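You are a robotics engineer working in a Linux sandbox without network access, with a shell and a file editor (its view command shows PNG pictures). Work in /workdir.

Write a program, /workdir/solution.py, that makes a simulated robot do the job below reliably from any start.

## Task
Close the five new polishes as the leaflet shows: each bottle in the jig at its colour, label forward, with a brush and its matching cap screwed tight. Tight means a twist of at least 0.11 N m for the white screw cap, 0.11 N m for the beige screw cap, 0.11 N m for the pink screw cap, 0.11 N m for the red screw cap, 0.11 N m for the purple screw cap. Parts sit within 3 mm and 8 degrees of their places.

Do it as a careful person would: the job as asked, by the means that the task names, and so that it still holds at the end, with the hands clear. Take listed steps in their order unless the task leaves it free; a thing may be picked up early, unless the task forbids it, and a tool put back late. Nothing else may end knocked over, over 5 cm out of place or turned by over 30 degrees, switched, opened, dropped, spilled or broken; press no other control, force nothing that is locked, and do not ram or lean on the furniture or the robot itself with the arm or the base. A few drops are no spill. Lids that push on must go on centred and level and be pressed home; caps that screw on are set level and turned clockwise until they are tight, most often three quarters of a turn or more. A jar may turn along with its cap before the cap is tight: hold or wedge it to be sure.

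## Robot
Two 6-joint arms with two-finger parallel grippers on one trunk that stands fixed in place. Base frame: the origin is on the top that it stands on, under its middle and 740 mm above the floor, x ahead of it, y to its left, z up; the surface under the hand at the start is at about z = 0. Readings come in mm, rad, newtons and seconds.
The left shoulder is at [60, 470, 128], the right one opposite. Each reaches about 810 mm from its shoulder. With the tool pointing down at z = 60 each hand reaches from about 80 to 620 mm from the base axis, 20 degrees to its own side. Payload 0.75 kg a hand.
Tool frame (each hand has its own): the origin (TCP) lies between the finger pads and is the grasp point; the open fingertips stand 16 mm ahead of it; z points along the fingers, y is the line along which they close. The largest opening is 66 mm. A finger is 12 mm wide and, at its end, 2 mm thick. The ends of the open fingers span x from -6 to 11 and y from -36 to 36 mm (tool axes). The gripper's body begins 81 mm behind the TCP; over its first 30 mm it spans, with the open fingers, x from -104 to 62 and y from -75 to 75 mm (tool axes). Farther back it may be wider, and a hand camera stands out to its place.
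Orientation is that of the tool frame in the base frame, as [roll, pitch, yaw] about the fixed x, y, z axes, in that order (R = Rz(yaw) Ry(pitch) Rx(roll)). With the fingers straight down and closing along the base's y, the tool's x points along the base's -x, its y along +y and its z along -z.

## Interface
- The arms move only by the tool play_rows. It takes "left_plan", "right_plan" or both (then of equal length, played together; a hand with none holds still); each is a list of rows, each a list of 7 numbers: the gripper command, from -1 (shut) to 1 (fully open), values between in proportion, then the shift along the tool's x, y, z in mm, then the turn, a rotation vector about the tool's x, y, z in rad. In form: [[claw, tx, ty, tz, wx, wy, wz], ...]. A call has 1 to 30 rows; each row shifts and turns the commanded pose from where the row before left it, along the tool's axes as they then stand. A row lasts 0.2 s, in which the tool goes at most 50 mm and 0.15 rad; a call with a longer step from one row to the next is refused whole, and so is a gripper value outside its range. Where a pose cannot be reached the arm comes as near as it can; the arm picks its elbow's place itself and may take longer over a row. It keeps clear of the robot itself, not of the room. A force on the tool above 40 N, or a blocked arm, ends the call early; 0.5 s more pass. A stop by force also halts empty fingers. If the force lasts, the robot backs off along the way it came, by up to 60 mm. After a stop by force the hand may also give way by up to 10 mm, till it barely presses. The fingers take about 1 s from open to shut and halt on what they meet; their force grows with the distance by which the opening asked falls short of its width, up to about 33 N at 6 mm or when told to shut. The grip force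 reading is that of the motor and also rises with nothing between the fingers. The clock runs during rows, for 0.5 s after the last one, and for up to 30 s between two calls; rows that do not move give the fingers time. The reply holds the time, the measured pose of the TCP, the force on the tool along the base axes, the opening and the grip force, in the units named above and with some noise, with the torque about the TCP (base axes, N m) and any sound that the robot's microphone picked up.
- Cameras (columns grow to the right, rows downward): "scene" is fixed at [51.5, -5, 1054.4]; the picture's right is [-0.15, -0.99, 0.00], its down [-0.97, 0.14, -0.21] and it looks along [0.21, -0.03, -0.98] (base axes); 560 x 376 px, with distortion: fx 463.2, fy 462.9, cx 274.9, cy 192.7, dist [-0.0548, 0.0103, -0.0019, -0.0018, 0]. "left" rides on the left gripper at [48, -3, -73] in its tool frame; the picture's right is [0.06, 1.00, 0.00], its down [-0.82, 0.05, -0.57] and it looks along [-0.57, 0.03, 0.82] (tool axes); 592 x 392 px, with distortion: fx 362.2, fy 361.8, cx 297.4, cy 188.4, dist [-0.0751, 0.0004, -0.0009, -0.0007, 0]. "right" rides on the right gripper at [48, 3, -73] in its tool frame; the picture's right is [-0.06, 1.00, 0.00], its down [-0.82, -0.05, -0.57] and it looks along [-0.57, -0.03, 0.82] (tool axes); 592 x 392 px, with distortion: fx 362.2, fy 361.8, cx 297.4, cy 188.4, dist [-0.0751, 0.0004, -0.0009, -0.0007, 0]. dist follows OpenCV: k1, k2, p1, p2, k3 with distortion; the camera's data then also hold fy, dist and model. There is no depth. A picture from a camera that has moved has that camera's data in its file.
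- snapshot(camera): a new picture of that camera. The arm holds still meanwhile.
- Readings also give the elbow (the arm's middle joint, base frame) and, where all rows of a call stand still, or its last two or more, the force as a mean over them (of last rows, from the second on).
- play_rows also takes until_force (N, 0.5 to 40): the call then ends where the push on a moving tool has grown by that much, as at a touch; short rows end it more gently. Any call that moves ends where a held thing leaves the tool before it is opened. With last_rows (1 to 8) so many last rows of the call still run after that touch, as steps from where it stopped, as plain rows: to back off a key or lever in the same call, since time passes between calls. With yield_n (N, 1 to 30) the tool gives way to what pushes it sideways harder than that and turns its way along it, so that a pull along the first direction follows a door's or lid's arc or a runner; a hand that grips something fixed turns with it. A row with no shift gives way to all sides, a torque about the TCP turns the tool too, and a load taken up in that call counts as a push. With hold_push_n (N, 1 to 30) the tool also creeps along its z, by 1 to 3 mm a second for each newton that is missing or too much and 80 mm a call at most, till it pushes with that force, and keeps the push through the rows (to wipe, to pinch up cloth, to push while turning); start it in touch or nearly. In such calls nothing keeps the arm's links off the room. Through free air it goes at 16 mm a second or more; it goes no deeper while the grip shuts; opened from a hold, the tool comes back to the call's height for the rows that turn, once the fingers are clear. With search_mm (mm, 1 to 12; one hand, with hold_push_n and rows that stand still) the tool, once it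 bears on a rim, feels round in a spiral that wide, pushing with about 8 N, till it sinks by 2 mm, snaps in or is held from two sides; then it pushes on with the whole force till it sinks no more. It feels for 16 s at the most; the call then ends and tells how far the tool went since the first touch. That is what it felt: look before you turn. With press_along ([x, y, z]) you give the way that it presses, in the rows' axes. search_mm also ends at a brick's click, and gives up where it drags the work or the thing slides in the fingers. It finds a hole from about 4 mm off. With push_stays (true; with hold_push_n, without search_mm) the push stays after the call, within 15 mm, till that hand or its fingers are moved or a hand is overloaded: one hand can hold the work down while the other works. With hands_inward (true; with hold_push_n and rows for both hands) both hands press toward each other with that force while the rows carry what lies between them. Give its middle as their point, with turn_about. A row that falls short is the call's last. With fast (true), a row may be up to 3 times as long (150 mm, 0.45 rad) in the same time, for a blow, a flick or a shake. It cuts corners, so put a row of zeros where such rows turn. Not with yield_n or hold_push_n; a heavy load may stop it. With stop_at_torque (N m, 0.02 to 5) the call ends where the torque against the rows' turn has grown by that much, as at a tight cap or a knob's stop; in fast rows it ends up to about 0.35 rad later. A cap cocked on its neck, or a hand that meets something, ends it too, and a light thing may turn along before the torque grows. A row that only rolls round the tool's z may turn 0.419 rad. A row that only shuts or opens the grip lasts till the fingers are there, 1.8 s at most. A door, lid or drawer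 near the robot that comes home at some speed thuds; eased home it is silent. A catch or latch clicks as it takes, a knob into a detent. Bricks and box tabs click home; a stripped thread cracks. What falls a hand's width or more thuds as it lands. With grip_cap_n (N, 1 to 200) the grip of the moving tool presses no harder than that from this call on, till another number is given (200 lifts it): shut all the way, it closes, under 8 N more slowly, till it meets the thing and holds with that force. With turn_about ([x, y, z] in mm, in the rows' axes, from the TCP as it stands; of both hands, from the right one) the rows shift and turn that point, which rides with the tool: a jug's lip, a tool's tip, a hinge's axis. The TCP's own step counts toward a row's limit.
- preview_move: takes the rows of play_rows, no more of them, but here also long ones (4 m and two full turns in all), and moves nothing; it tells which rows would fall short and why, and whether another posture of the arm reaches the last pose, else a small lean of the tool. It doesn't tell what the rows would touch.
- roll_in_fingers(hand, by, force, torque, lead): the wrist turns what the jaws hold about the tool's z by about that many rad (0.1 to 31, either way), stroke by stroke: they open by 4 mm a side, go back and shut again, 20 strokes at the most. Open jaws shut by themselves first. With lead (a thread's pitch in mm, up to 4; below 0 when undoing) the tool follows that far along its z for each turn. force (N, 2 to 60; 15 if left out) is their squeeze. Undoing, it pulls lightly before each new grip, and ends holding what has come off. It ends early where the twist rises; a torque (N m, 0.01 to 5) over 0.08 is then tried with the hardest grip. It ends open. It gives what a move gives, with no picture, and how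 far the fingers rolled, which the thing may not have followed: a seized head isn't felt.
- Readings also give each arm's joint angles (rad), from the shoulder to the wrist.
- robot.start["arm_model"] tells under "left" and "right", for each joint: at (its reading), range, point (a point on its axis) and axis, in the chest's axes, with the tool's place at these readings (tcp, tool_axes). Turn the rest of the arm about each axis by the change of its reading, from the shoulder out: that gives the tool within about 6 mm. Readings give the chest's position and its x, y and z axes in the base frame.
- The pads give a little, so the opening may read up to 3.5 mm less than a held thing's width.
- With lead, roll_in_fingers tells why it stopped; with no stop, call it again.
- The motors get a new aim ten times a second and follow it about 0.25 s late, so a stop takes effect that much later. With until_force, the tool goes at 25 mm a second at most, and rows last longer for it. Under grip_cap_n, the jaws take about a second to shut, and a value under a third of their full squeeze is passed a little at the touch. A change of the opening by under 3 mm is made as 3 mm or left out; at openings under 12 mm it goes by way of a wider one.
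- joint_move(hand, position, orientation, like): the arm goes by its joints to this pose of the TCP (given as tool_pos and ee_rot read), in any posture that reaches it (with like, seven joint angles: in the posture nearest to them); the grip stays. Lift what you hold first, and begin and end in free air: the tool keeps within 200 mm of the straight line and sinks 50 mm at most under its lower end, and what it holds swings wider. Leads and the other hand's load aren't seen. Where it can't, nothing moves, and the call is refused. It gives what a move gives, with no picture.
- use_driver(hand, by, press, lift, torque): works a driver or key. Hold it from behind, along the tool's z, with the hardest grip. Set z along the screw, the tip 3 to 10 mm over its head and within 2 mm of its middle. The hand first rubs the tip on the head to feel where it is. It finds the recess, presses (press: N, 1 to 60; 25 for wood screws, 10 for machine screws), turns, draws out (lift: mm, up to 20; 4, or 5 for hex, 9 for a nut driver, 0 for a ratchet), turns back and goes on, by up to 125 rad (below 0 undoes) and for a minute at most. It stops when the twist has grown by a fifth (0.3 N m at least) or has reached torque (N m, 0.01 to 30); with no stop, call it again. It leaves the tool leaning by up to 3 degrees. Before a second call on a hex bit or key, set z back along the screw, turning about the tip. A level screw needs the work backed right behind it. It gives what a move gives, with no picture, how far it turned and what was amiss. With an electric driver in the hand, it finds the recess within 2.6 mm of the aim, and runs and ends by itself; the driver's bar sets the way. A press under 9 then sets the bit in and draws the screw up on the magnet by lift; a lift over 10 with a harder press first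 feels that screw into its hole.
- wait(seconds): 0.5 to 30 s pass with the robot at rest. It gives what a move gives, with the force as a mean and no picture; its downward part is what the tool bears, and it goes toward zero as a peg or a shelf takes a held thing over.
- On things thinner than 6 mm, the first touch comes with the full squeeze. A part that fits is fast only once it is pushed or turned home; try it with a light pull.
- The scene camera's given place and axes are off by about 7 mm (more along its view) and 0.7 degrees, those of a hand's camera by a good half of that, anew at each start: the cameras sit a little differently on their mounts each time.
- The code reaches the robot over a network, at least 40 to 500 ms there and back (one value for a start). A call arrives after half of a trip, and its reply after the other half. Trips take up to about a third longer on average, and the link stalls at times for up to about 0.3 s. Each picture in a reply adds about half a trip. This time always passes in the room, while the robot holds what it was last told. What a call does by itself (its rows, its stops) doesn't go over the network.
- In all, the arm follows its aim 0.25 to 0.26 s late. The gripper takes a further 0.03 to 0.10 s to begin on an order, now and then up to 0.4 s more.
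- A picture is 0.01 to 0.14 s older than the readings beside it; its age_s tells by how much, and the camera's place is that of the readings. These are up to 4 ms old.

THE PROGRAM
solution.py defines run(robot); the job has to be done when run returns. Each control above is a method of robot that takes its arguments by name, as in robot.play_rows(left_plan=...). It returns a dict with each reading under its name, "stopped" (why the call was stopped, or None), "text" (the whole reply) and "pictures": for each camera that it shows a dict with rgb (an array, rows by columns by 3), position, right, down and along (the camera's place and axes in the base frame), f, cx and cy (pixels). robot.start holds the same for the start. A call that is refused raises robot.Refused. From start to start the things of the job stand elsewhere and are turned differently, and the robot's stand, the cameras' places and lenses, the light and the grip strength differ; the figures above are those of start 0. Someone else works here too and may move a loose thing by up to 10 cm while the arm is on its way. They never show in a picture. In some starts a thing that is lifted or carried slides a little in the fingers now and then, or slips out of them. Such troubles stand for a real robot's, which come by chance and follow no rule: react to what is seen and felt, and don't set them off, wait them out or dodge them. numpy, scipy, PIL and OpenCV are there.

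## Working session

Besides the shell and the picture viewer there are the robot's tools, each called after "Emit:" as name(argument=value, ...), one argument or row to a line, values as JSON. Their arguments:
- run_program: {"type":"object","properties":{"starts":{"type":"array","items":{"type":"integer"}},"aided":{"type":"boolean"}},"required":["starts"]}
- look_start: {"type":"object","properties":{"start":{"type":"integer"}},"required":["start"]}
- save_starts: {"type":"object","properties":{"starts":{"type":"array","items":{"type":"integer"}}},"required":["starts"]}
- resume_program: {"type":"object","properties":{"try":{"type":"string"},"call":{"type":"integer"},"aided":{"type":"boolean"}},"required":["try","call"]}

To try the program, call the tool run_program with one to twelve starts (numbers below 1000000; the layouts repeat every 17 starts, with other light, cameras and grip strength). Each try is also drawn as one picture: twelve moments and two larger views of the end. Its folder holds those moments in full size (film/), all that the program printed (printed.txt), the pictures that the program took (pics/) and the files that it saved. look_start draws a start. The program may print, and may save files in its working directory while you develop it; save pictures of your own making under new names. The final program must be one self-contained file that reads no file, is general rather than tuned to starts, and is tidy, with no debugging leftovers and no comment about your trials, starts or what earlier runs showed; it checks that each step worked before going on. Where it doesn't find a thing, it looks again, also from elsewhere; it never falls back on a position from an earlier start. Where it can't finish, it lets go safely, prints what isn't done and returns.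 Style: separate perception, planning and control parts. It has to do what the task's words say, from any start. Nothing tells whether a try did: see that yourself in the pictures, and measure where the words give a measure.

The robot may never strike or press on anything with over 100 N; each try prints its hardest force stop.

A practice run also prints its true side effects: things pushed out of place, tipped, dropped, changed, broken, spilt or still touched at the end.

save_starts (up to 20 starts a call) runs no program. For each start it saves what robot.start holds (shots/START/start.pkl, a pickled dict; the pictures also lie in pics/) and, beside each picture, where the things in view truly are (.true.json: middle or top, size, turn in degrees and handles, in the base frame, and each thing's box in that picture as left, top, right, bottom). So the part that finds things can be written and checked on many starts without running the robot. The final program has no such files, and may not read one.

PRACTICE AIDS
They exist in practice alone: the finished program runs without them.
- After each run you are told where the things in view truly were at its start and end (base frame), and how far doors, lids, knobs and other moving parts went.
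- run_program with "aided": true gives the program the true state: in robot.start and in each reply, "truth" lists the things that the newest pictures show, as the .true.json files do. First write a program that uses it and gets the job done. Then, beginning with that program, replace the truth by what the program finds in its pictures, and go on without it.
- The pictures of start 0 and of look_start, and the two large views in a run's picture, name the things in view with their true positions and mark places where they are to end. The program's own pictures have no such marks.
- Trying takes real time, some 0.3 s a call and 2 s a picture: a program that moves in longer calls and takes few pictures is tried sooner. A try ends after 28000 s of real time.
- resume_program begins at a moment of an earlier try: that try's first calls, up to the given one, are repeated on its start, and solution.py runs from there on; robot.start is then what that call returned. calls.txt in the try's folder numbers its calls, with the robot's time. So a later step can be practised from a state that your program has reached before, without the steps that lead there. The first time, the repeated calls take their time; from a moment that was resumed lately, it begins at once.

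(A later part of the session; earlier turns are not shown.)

```bash
cd /workdir/dev && python final.py /tmp/final_view.py && sed -n 1,520p /tmp/final_view.py
```

```text
2227 lines; longest 120
[]
"""Close five nail polishes: bottles into the jig, brushes into the bottles, caps on and tight.

Lengths are in mm, angles in rad unless a name or a docstring says degrees. A pose is a 4 x 4 matrix.
"""
import contextlib
import functools
import itertools
from dataclasses import dataclass, field

import cv2
import numpy as np
from scipy.optimize import least_squares, lsq_linear
from scipy.spatial.transform import Rotation

# ======================================================================================================================
# Geometry and kinematics
# ======================================================================================================================

X, Y, Z = range(3)
UP = np.array([0.0, 0.0, 1.0])
HANDS = ("left", "right")
SHOULDER = {"left": np.array([60.0, 470.0, 128.0]), "right": np.array([60.0, -470.0, 128.0])}
UPPER_ARM, FOREARM, WRIST_TO_TCP = np.array([59.55, 0.0, 300.0]), 300.0, 199.8
JOINT_RANGE = np.array([[-2.6, 2.6], [-1.6, 1.2], [0.3, 3.0], [-2.2, 2.2], [0.3, 2.17], [-3.0, 3.0]])


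def shift(x=0.0, y=0.0, z=0.0):
    """Pose(s) that only translate."""
    offset = np.stack(np.broadcast_arrays(x, y, z), -1)
    pose = np.tile(np.eye(4), offset.shape[:-1] + (1, 1))
    pose[..., :3, 3] = offset
    return pose


def turn(axis, angle):
    """Pose(s) that only rotate about one axis."""
    pose = np.tile(np.eye(4), np.shape(angle) + (1, 1))
    i, j = (axis + 1) % 3, (axis + 2) % 3
    pose[..., i, i] = pose[..., j, j] = np.cos(angle)
    pose[..., j, i] = np.sin(angle)
    pose[..., i, j] = -np.sin(angle)
    return pose


def make_pose(axes, position):
    pose = shift(*np.moveaxis(np.asarray(position, float), -1, 0))
    pose[..., :3, :3] = axes
    return pose


def inverse(pose):
    return np.linalg.inv(pose)


def apply(pose, points):
    """Points (m, 3) carried by pose(s) (..., 4, 4)."""
    return np.atleast_2d(points) @ np.swapaxes(pose[..., :3, :3], -1, -2) + pose[..., None, :3, 3]


def nudge(pose, step):
    """Pose(s) moved by step[:3] and turned about their own origin by the rotation vector step[3:]."""
    axes = Rotation.from_rotvec(step[..., 3:]).as_matrix() @ pose[..., :3, :3]
    return make_pose(axes, pose[..., :3, 3] + step[..., :3])


def gap(pose, origin):
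    """The step that nudges origin onto pose."""
    spin = Rotation.from_matrix(pose[..., :3, :3] @ np.swapaxes(origin[..., :3, :3], -1, -2)).as_rotvec()
    return np.concatenate([pose[..., :3, 3] - origin[..., :3, 3], spin], -1)


def unit(vector):
    return vector / (np.linalg.norm(vector, axis=-1, keepdims=True) + 1e-9)


def bearing(vector):
    return np.arctan2(vector[..., Y], vector[..., X])


def grid(*axes):
    """All combinations of the given values, one flat array for each argument."""
    return [a.ravel() for a in np.meshgrid(*axes, indexing="ij")]


def attitude(heading, lean):
    """A tool that points down, its camera facing the heading, its fingers leaning that way by lean."""
    return turn(Z, heading) @ turn(Y, np.pi - np.asarray(lean))


def forward(hand, q):
    """Poses of the elbow and of the tool at joint angles (..., 6)."""
    elbow = shift(*SHOULDER[hand]) @ turn(Z, q[..., 0]) @ turn(Y, q[..., 1]) @ shift(*UPPER_ARM) @ turn(Y, q[..., 2])
    wrist = elbow @ shift(z=FOREARM) @ turn(Z, q[..., 3]) @ turn(Y, q[..., 4]) @ turn(Z, q[..., 5])
    return elbow, wrist @ shift(z=WRIST_TO_TCP)


def backward(hand, tool):
    """Joint angles for tool pose(s), elbow up; not a number where the pose is too far."""
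    wrist = tool[..., :3, 3] - WRIST_TO_TCP * tool[..., :3, Z] - SHOULDER[hand]
    upper, crank = np.linalg.norm(UPPER_ARM), np.arctan2(UPPER_ARM[X], UPPER_ARM[Z])
    cosine = ((wrist ** 2).sum(-1) - upper ** 2 - FOREARM ** 2) / (2 * upper * FOREARM)
    bend = np.arccos(np.where(np.abs(cosine) < 1, cosine, np.nan))
    q0, q2 = bearing(wrist), bend + crank
    q1 = (np.arctan2(np.hypot(wrist[..., X], wrist[..., Y]), wrist[..., Z]) - crank
          - np.arctan2(FOREARM * np.sin(bend), upper + FOREARM * np.cos(bend)))
    rest = turn(Y, -q1 - q2) @ turn(Z, -q0) @ tool
    return np.stack([q0, q1, q2, bearing(rest[..., Z]), np.arccos(np.clip(rest[..., Z, Z], -1, 1)),
                     np.arctan2(rest[..., Z, Y], -rest[..., Z, X])], -1)


def joint_room(q):
    """How far the angles stay inside their ranges; negative when they do not."""
    return np.nan_to_num(np.minimum(q - JOINT_RANGE[:, 0], JOINT_RANGE[:, 1] - q).min(-1), nan=-1.0)


def slack(q):
    """How far each joint trails its aim; the shoulder's friction grows with the load of the outstretched arm."""
    reach = UPPER_ARM[X] * np.cos(q[1]) + UPPER_ARM[Z] * np.sin(q[1]) + FOREARM * np.sin(q[1] + q[2])
    return np.array([0.0015, 0.001 + 2.5e-5 * abs(reach), 0.005, 0.0015, 0.0015, 0.002])


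class ArmModel:
    """Where an arm and its camera truly are at given motor readings, by errors that calibration finds."""

    # Expected sizes of the joints' offsets, the base's shift and turn, and the camera's shift and turn on its mount.
    SPREAD = np.array([0.012, 0.005, 0.005, 0.04, 0.035, 0.035, 6, 2.5, 1.2, 0.003, 0.003, 0.001,
                       3.5, 3, 3, 0.006, 0.006, 0.006])

    def __init__(self, hand, mount):
        self.hand, self.mount = hand, mount
        self.table_tints = []    # the colour that this arm's camera gives to the table, picture by picture
        self.mishaps = []        # tool poses at which this arm has failed
        self.set_errors(np.zeros(len(self.SPREAD)))

    def set_errors(self, errors):
        self.errors = errors
        self.base = nudge(shift(*SHOULDER[self.hand]), errors[6:12]) @ shift(*-SHOULDER[self.hand])
        self.lens = nudge(self.mount, errors[12:])

    def links(self, q):
        return [self.base @ pose for pose in forward(self.hand, q + self.errors[:6])]

    def tool(self, q):
        return self.links(q)[1]

    def camera(self, q):
        return self.tool(q) @ self.lens

    def joints(self, tool):
        return backward(self.hand, inverse(self.base) @ tool) - self.errors[:6]


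# ======================================================================================================================
# Shapes: what the things look like
# ======================================================================================================================

# A finger's sections from its tip back: z, least and greatest x, inner and outer face's distance from the gap.
FINGER = np.array([[16.5, -2, 8.5, 0, 2], [0, -9, 12, 2, 9], [-20, -17, 16, 4.5, 19], [-35, -24, 20, 6, 26],
                   [-50, -30, 29, 7, 30], [-60, -26, 25, 7, 30], [-70, -22, 21, 7, 30]])

# An outline is an array of edge samples. A row holds the point, the edge's direction, the normals of the two faces
# that meet there, and 1 where the surface is smooth, so that the edge shows only as a silhouette.
POINT, TANGENT, FACE_A, FACE_B, SMOOTH = slice(0, 3), slice(3, 6), slice(6, 9), slice(9, 12), 12


def edge(a, b, face_a, face_b, smooth=False, step=2.5):
    count = max(1, round(np.linalg.norm(b - a) / step))
    points = a + (np.arange(count)[:, None] + 0.5) / count * (b - a)
    return np.c_[points, np.tile(np.r_[unit(b - a), face_a, face_b, smooth], (count, 1))]


def circle(radius, z, count=24):
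    angle = np.arange(count) * 2 * np.pi / count
    return np.c_[radius * np.cos(angle), radius * np.sin(angle), np.full(count, float(z))]


def rectangle(half_x, half_y, z, rounding=0.0):
    """Corner points, anticlockwise."""
    angle = np.linspace(0, np.pi / 2, 4) if rounding else np.zeros(1)
    return np.array([[sx * (half_x - rounding) + rounding * np.cos(a + k * np.pi / 2),
                      sy * (half_y - rounding) + rounding * np.sin(a + k * np.pi / 2), z]
                     for k, (sx, sy) in enumerate([(1, 1), (-1, 1), (-1, -1), (1, -1)]) for a in angle])


def marking(corners, normal=UP, step=2.5):
    """A closed line on a flat face."""
    return np.vstack([edge(a, b, normal, normal, step=step) for a, b in zip(corners, np.roll(corners, -1, 0))])


def solid(rings, sharp, smooth_sides=True, step=2.5):
    """The edges of a body through these rings, from the bottom up; sharp lists the rings that show as creases."""
    rings = np.array(rings)
    sides = unit(np.cross(np.roll(rings, -1, 1)[:-1] - rings[:-1], rings[1:] - rings[:-1]))
    faces = np.concatenate([np.broadcast_to(-UP, sides[:1].shape), sides, np.broadcast_to(UP, sides[:1].shape)])
    edges = []
    for i, k in np.ndindex(rings.shape[:2]):
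        edges.append(edge(rings[i, k - 1], rings[i, k], faces[i, k - 1], faces[i + 1, k - 1], i not in sharp, step))
        if i:
            edges.append(edge(rings[i - 1, k], rings[i, k], faces[i, k - 1], faces[i, k], smooth_sides, step))
    return np.vstack(edges)


def facing(outline, eyes):
    """Which samples show to eye(s) given in the outline's frame."""
    a, b = (eyes @ outline[:, face].T > (outline[:, POINT] * outline[:, face]).sum(1) for face in (FACE_A, FACE_B))
    return np.where(outline[:, SMOOTH] > 0, a != b, a | b)


# The jig's frame lies on the table under its middle, x along the pockets, the colour dots on the side of -y.
JIG_SIZE = np.array([269.6, 71.8, 24.0])
POCKET_PITCH, POCKET_HALF = 54.0, 16.0
POCKETS = np.array([[(i - 2) * POCKET_PITCH, 6.0, 10.0] for i in range(5)])
DOTS = POCKETS * [1, 0, 0] + [0, -23.0, 24.35]
JIG = np.vstack([marking(rectangle(*JIG_SIZE[:2] / 2, JIG_SIZE[Z], 4), step=4)]
                + [marking(rectangle(POCKET_HALF, POCKET_HALF, JIG_SIZE[Z]) + pocket * [1, 1, 0]) for pocket in POCKETS]
                + [marking(circle(6.8, 0, 18) + dot) for dot in DOTS])

# The rack's frame lies on the table under its middle, x along its holes; the board that bears it extends toward +y.
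RACK_SIZE = np.array([183.0, 25.4, 53.0])
BOARD_SIZE, BOARD_MIDDLE = np.array([200.0, 170.0, 8.0]), np.array([0, 43.0, 0])
BOARD_TOP = BOARD_SIZE[Z]
HOLES = np.array([[(i - 2) * 37.0, 0.0, 12.5] for i in range(5)])
RACK = np.vstack([solid([rectangle(*RACK_SIZE[:2] / 2, z) for z in (BOARD_TOP, RACK_SIZE[Z])], [0, 1], False, step=4),
                  marking(rectangle(*BOARD_SIZE[:2] / 2, BOARD_TOP, 10) + BOARD_MIDDLE, step=10)])

# The leaflet's frame lies at the middle of its foot, x along it; the sheet leans back toward +y.
SHEET, SHEET_SIZE = turn(X, np.radians(60)) @ shift(y=153), np.array([420.0, 306.0])
LEAFLET = np.vstack([marking(apply(SHEET @ shift(y=y), rectangle(half_x, half_y, 0)), SHEET[:3, Z], step=8)
                     for half_x, half_y, y in ((210, 152, 0), (201, 64, -78), (67, 127, -15))])

# A part's frame lies at its lower end as it is to stand, z up. A bottle's label faces -y.
BOTTLE = np.vstack([
    solid([rectangle(12.2, 12.2, 5, 4), rectangle(12.2, 12.2, 33, 4), rectangle(6, 6, 36.5, 5)], [0, 1], step=2),
    solid([rectangle(14, 14, 0, 4.5), rectangle(14, 14, 35, 4.5), rectangle(7, 7, 38, 6)], [0], step=2),
    solid([circle(6.2, 37.4), circle(6.2, 50.5)], [0, 1], step=2), marking(circle(4.3, 50.5))])
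LABEL = shift(0, -14, 23.5) @ turn(X, np.pi / 2)
# The label and its three lines of text: shade, half width, half height, y.
LABEL_PRINT = ((1, 10.4, 8.5, 0), (-0.8, 7.5, 1.8, 0), (-0.2, 8, 1.1, 5.7), (-0.2, 4, 1.1, -5.5))
BRUSH_HEAD = solid([circle(5.7, 40.5), circle(5.7, 49.8), circle(4.8, 51)], [0, 2], step=1.2)
BRUSH_SHAFT = ((1, 0), (1.7, 3), (1.7, 12.5), (1.7, 34.5), (3.7, 39.5))
BRUSH = np.vstack([BRUSH_HEAD, solid([circle(r, z, 12) for r, z in BRUSH_SHAFT], [0, 2], step=2)])
CAP = solid([circle(r, z, 32) for r, z in ((10.9, 0), (10.9, 30.5), (9.7, 32))], [0, 2], step=2)


COLOURS = ("white", "beige", "pink", "red", "purple")    # in the order of the jig's pockets
WHITE, TINTED = 0, (1, 2, 3, 4)
BLACK, PALE = 5, 6                                       # of a brush's bristles, and of the rest of it


@dataclass(frozen=True, eq=False)
class Kind:
    """What the parts of one kind have in common."""
    name: str
    outline: np.ndarray
    core: np.ndarray        # points behind which the part shows its colour
    likeness: float         # from this likeness on it is surely seen
    square: bool
    sections: tuple         # its body from the bottom up: half width, lower and upper height
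    rests: tuple            # the ways it can rest: its axis's angle from the vertical (degrees), its middle's height
    steady: int             # in how many of these, counted from the first, it can be put down without toppling
    pinches: tuple          # where to take it, best first: the height on it, and how far the fingertips go beyond
    end_pinches: tuple      # more of these, which only serve to get it out of a tight spot
    leans: tuple            # the angles (degrees) between the fingers and its axis that may be used
    seat: float             # the height of its lower end over the table when it is set in its place
    entry: float            # how far above that it can first meet what takes it
    sunk: float             # up to which height it is hidden there

    @property
    def plausible(self):
        """The likeness that does where there is other reason to expect the part."""
        return self.likeness - 0.15

    @property
    def height(self):
        return self.sections[-1][2]

    @property
    def width(self):
        return 2 * max(section[0] for section in self.sections)

    @property
    def middle(self):
        return shift(z=self.height / 2)


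def core(radius, zs):
    return np.vstack([circle(radius, z, 4) for z in zs])


BOTTLES = Kind("bottle", BOTTLE, core(9, (8, 19, 30)), likeness=0.6, square=True,
               sections=((14, 0, 37), (6.3, 37, 51)), rests=((0, 25.5), (90, 14)), steady=2,
               pinches=((27, 7), (29, 5)), end_pinches=((12, 5),), leans=tuple(range(-50, 51, 10)),
               seat=10.0, entry=14.0, sunk=14.0)
BRUSHES = Kind("brush", BRUSH, core(0.5, (3, 6.5, 10)), likeness=0.7, square=False,
               sections=((2, 0, 40.5), (5.7, 40.5, 51)), rests=((84, 4.4), (0, 25.5)), steady=1,
               pinches=((47, 4), (48, 3), (45.5, 1)), end_pinches=(), leans=tuple(range(-95, 96, 5)),
               seat=20.5, entry=40.5, sunk=40.5)
CAPS = Kind("cap", CAP, core(7, (5, 16, 27)), likeness=0.7, square=False,
            sections=((10.9, 0, 32),), rests=((0, 16), (90, 10.9), (72, 12)), steady=2,
            pinches=((21, 5), (21, 3)), end_pinches=((6, 4), (26, 4)), leans=tuple(range(-140, 141, 5)),
            seat=55.0, entry=16.5, sunk=-1.0)
STEM = core(0.3, range(16, 50, 4))
STEM_WIDTH, STEM_PINCHES = 3.4, ((28, 3.0), (22, 2.4), (16, 1.8), (10, 1.3), (5, 0.8))
BRISTLES_ON_STEM = np.outer([1.5, 3, 4.5, 8, 9.5, 11, 14, 15.5, 17, 18.5], UP), np.repeat([BLACK, PALE], [6, 4])
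BRUSH_TOP = np.vstack([circle(radius, BRUSHES.height, 12) for radius in (1, 2.3, 3.6)])
THREAD_PITCH, THREAD_LENGTH = 3.0, 6.0


# ======================================================================================================================
# Perception: pictures and edges
# ======================================================================================================================

# For each of COLOURS: the range of its hue in degrees, that of its strength, and its least brightness.
PALETTE = (((-95, -35), (0.022, 0.11), -0.9), ((-65, -15), (0.11, 0.5), -1.4), ((12, 29), (0.15, 0.62), -1.6),
           ((-10, 12), (0.2, 3.0), -3.0), ((29, 65), (0.12, 1.2), -3.0))


def camera_pose(picture):
    left, _, right = np.linalg.svd(np.column_stack([picture["right"], picture["down"], picture["along"]]))
    return make_pose(left @ right, picture["position"])


class View:
    """A picture of a hand camera, and the ways to measure in it."""

    DIRECTIONS, LAB_UNIT = 8, 0.01

    def __init__(self, picture, model, opening):
        self.picture, self.model, self.opening = picture, model, opening
        self.q = backward(model.hand, camera_pose(picture) @ inverse(model.mount))
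        self.lab = np.round(cv2.cvtColor(self.rgb, cv2.COLOR_RGB2Lab) / self.LAB_UNIT).astype(np.int16)
        self.update()
        self.colours = self.name_colours(self.tint())

    @property
    def rgb(self):
        return cv2.GaussianBlur(self.picture["rgb"].astype(np.float32) / 255, (0, 0), 0.6)

    def update(self):
        """Take the camera's place from the arm's latest calibration, and mask the fingers."""
        self.tool, self.pose = self.model.tool(self.q), self.model.camera(self.q)
        covered = np.zeros(self.lab.shape[:2], np.uint8)
        for side in (-1, 1):
            sections = self.project(apply(self.tool, finger_points(self.opening, side)[:-2].reshape(-1, 3)))
            for pair in zip(sections.reshape(-1, 4, 2), sections.reshape(-1, 4, 2)[1:]):
                cv2.fillConvexPoly(covered, cv2.convexHull(np.vstack(pair).astype(np.int32)), 1)
        dark = (self.lab[..., 0] < 0.5 * np.percentile(self.lab[..., 0], 85)).astype(np.uint8)
        fingers = dark & cv2.dilate(covered, np.ones((17, 17))) | cv2.erode(covered, np.ones((21, 21)))
        self.free = 1 - cv2.dilate(fingers, np.ones((5, 5)))

    def tint(self):
        """Each pixel's red and blue against its green, and its brightness: logarithms, zero for the bare table."""
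        rgb = self.rgb
        red, green, blue = np.moveaxis(np.log(cv2.GaussianBlur(rgb, (0, 0), 1.2) + 0.02), -1, 0)
        tint = np.stack([red - green, blue - green, green], -1)
        bright = (self.free > 0) & (rgb.max(2) < 0.97) & (green > np.percentile(green, 85) - 0.35)
        if bright.sum() > 1000:
            self.model.table_tints.append(np.median(tint[bright], 0))
        return tint - self.table_tint

    @property
    def table_tint(self):
        return np.median(self.model.table_tints or [np.zeros(3)], 0).astype(np.float32)

    def name_colours(self, tint):
        """For each pixel, a bit for each colour that is set where that shows; only small dark spots count as BLACK."""
        strength = np.hypot(tint[..., 0], tint[..., 1])
        hue = np.degrees(np.arctan2(tint[..., 1], tint[..., 0]))
        masks = [(hue > hues[0]) & (hue <= hues[1]) & (strength > strengths[0]) & (strength <= strengths[1])
                 & (tint[..., 2] > darkest) for hues, strengths, darkest in PALETTE]
        darker = cv2.morphologyEx(tint[..., 2], cv2.MORPH_BLACKHAT, np.ones((15, 15)))
        masks += [(darker > 0.55) & (strength < 0.25), (darker < 0.2) & (strength < 0.16) & (tint[..., 2] > -1.0)]
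        return sum(mask.astype(np.uint8) << index for index, mask in enumerate(masks)) * self.free

    def mask(self, *colours):
        return self.colours & sum(1 << colour for colour in colours) > 0

    @property
    def eye(self):
        return self.pose[:3, 3]

    def hide(self, hull):
        """Leave a region of the picture out of further measurements."""
        cv2.polylines(cv2.fillConvexPoly(self.free, hull, 0), [hull], True, 0, 7)

    def project(self, points):
        picture = self.picture
        local = (points - self.eye) @ self.pose[:3, :3]
        depth = np.maximum(local[..., Z], 1)
        x, y = (np.clip(local[..., i] / depth, -1.5, 1.5) for i in (X, Y))
        k1, k2, p1, p2, k3 = picture["dist"]
        r = np.minimum(x * x + y * y, 2)
        radial = 1 + r * (k1 + r * (k2 + r * k3))
        return np.stack([picture["f"] * (x * radial + 2 * p1 * x * y + p2 * (r + 2 * x * x)) + picture["cx"],
                         picture["fy"] * (y * radial + p1 * (r + 2 * y * y) + 2 * p2 * x * y) + picture["cy"]], -1)

    def on_level(self, pixels, z):
        """Where the rays of these pixels meet the height z."""
        picture = self.picture
        matrix = np.array([[picture["f"], 0, picture["cx"]], [0, picture["fy"], picture["cy"]], [0, 0, 1]])
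        pixels = np.reshape(pixels, (-1, 1, 2)).astype(float)
        flat = cv2.undistortPoints(pixels, matrix, np.array(picture["dist"], float))
        rays = np.c_[flat[:, 0], np.ones(len(flat))] @ self.pose[:3, :3].T
        return self.eye + rays * ((z - self.pose[Z, 3]) / np.minimum(rays[:, Z], -0.05))[:, None]

    def scale(self, points):
        """Pixels for each mm at these points."""
        return self.picture["f"] / np.maximum((points - self.eye) @ self.pose[:3, Z], 1)

    @staticmethod
    def sample(image, pixels, mode=cv2.INTER_LINEAR):
        rows = pixels.reshape(len(pixels), -1, 2).astype(np.float32)
        return cv2.remap(image, rows, None, mode).reshape(pixels.shape[:-1] + image.shape[2:])

    def shows(self, points):
        """Which points lie in the picture, clear of the fingers."""
        return self.sample(self.free, self.project(points), cv2.INTER_NEAREST) > 0

    def has_colour(self, points, colour):
        return self.sample(self.colours, self.project(points), cv2.INTER_NEAREST) >> colour & 1

    def nearest_edges(self, points, tangents, spread):
        """For edge samples: their pixels and normals, the way to the edges near them, their weight, and which show."""
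        pixels = self.project(points)
        along = unit(self.project(points + 0.1 * tangents) - pixels)
        across = along[:, ::-1] * [-1, 1]
        reach = np.ceil(2.5 * spread + 2)
        steps = np.arange(-reach, reach + 0.01, 0.5)
        lines = (pixels[:, None] + steps[:, None] * across[:, None]).astype(np.float32)
        strips = [lines + (side * along[:, None]).astype(np.float32) for side in (-1.5, 0, 1.5)]
        profile = sum(self.sample(self.lab, strip).astype(np.float32) for strip in strips)
        clear = sum(self.sample(self.free, strip, cv2.INTER_NEAREST) for strip in strips) == 3
        slope = np.sqrt((profile[:, 2:] - profile[:, :-2]) ** 2 @ np.float32([1, 1.7, 1.7])) * self.LAB_UNIT / 3
        before, peak, after = slope[:, :-2], slope[:, 1:-1], slope[:, 2:]
        offsets = steps[2:-2] + 0.25 * (before - after) / np.minimum(before - 2 * peak + after, -1e-6)
        shown = clear[:, len(steps) // 2]
        is_edge = (peak > before) & (peak >= after) & clear[:, :-4] & clear[:, 4:] & shown[:, None]
        nearness = np.exp(-0.5 * np.minimum((offsets / spread) ** 2, 50))
        weights = is_edge * (peak ** 2 / (peak ** 2 + 2.5 ** 2)) ** 2 * nearness
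        total = weights.sum(1)
        return pixels, across, (weights * offsets).sum(1) / (total + 1e-9), total / (total + 0.15), shown

    @functools.lru_cache(maxsize=8)
    def edge_map(self, tolerance):
        """For each edge direction and pixel, how surely (in per cent) such an edge lies near, less the clutter."""
        gx, gy = (cv2.Sobel(self.lab, cv2.CV_32F, *order, scale=self.LAB_UNIT / 8) for order in ((1, 0), (0, 1)))
        tensor = ((gx + 1j * gy) ** 2).sum(2)
        strength = np.abs(tensor) / (np.abs(tensor) + 2.5 ** 2) * cv2.erode(self.free, np.ones((3, 3)))
        angle, maps = np.angle(-tensor), []
        for k in range(self.DIRECTIONS):
            agree = np.maximum(np.cos(angle - 2 * np.pi * k / self.DIRECTIONS), 0) ** 2
            wide = cv2.dilate(cv2.blur(strength * agree, (2, 2)), np.ones((tolerance | 1,) * 2))
            maps.append(cv2.GaussianBlur(wide, (0, 0), tolerance / 3))
        clutter = 0.7 * cv2.GaussianBlur(np.mean(maps, 0), (0, 0), 2 + tolerance)
        return np.array([np.round(100 * (one - clutter)).astype(np.int8) for one in maps])


def edge_scores(views, outline, poses, tolerance, unseen=0.15):
    """How well each pose puts the outline on edges of the pictures: quick and coarse, for searching."""
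    total, count = np.zeros(len(poses)), np.zeros(len(poses))
    for view in views:
        index, sample = np.nonzero(facing(outline, apply(inverse(poses), view.eye)[:, 0]))
        points = apply(poses, outline[:, POINT])[index, sample]
        pixels = view.project(points)
        along = view.project(apply(poses, outline[:, POINT] + outline[:, TANGENT])[index, sample]) - pixels
        direction = np.round(bearing(along) / np.pi * View.DIRECTIONS).astype(int) % View.DIRECTIONS
        u, v = np.round(pixels).astype(int).T
        inside = (u >= 0) & (v >= 0) & (u < view.free.shape[1]) & (v < view.free.shape[0])
        u, v = u * inside, v * inside
        shown = inside & (view.free[v, u] > 0)
        total += np.bincount(index, shown * view.edge_map(tolerance)[direction, v, u] / 100, len(poses))
        count += np.bincount(index, shown, len(poses))
    return total / (count + unseen * len(outline))


def trust(spread, axes=np.eye(3)):
    """Information matrix of a guess, from its spreads along and (in degrees) about the given axes."""
    both = np.kron(np.eye(2), axes)
    return both @ np.diag(1 / np.r_[spread[:3], np.radians(spread[3:])] ** 2) @ both.T


@dataclass
class Fit:
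    pose: np.ndarray
    information: np.ndarray     # what the pictures alone tell about the pose
    quality: float              # the share of the visible outline that lies on edges
    shown: float                # the share of the outline that is in view


def fit_outline(views, outline, guess, prior, spreads=(5, 3, 2, 1.3, 1)):
    """Move a guessed pose until the outline lies on the pictures' edges, looking ever more narrowly (in pixels)."""
    pose = guess
    for spread in np.repeat(spreads, 3):
        information, pull, weights, facing_count = np.zeros((6, 6)), np.zeros(6), [np.zeros(0)], 1e-9
        for view in views:
            samples = outline[facing(outline, apply(inverse(pose), view.eye)[0])]
            if len(samples):
                points, tangents = apply(pose, samples[:, POINT]), samples[:, TANGENT] @ pose[:3, :3].T
                pixels, across, way, weight, shown = view.nearest_edges(points, tangents, spread)
                slide = np.stack([((view.project(points + 0.05 * axis) - pixels) * across).sum(1) / 0.05
                                  for axis in np.eye(3)], 1)
                effect = np.c_[slide, np.cross(points - pose[:3, 3], slide)] / (2 * spread)
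                information += (effect.T * weight) @ effect
                pull += (effect.T * weight) @ way / (2 * spread)
                weights.append(weight[shown])
                facing_count += len(samples)
        pose = nudge(pose, np.linalg.solve(information + prior, pull - prior @ gap(pose, guess)))
    weights = np.concatenate(weights)
    return Fit(pose, information, weights.sum() / (len(weights) + 1e-9), len(weights) / facing_count)


# ======================================================================================================================
# Perception: finding the things
# ======================================================================================================================

def blobs(view, mask, z, least, most):
    """Middles, at the height z, of the mask's patches whose area in square mm lies within the bounds."""
    mask = cv2.medianBlur(mask.astype(np.uint8) & view.free, 3)
    _, _, stats, middles = cv2.connectedComponentsWithStats(cv2.morphologyEx(mask, cv2.MORPH_CLOSE, np.ones((5, 5))))
    points = view.on_level(np.nan_to_num(middles), z)[1:]
```

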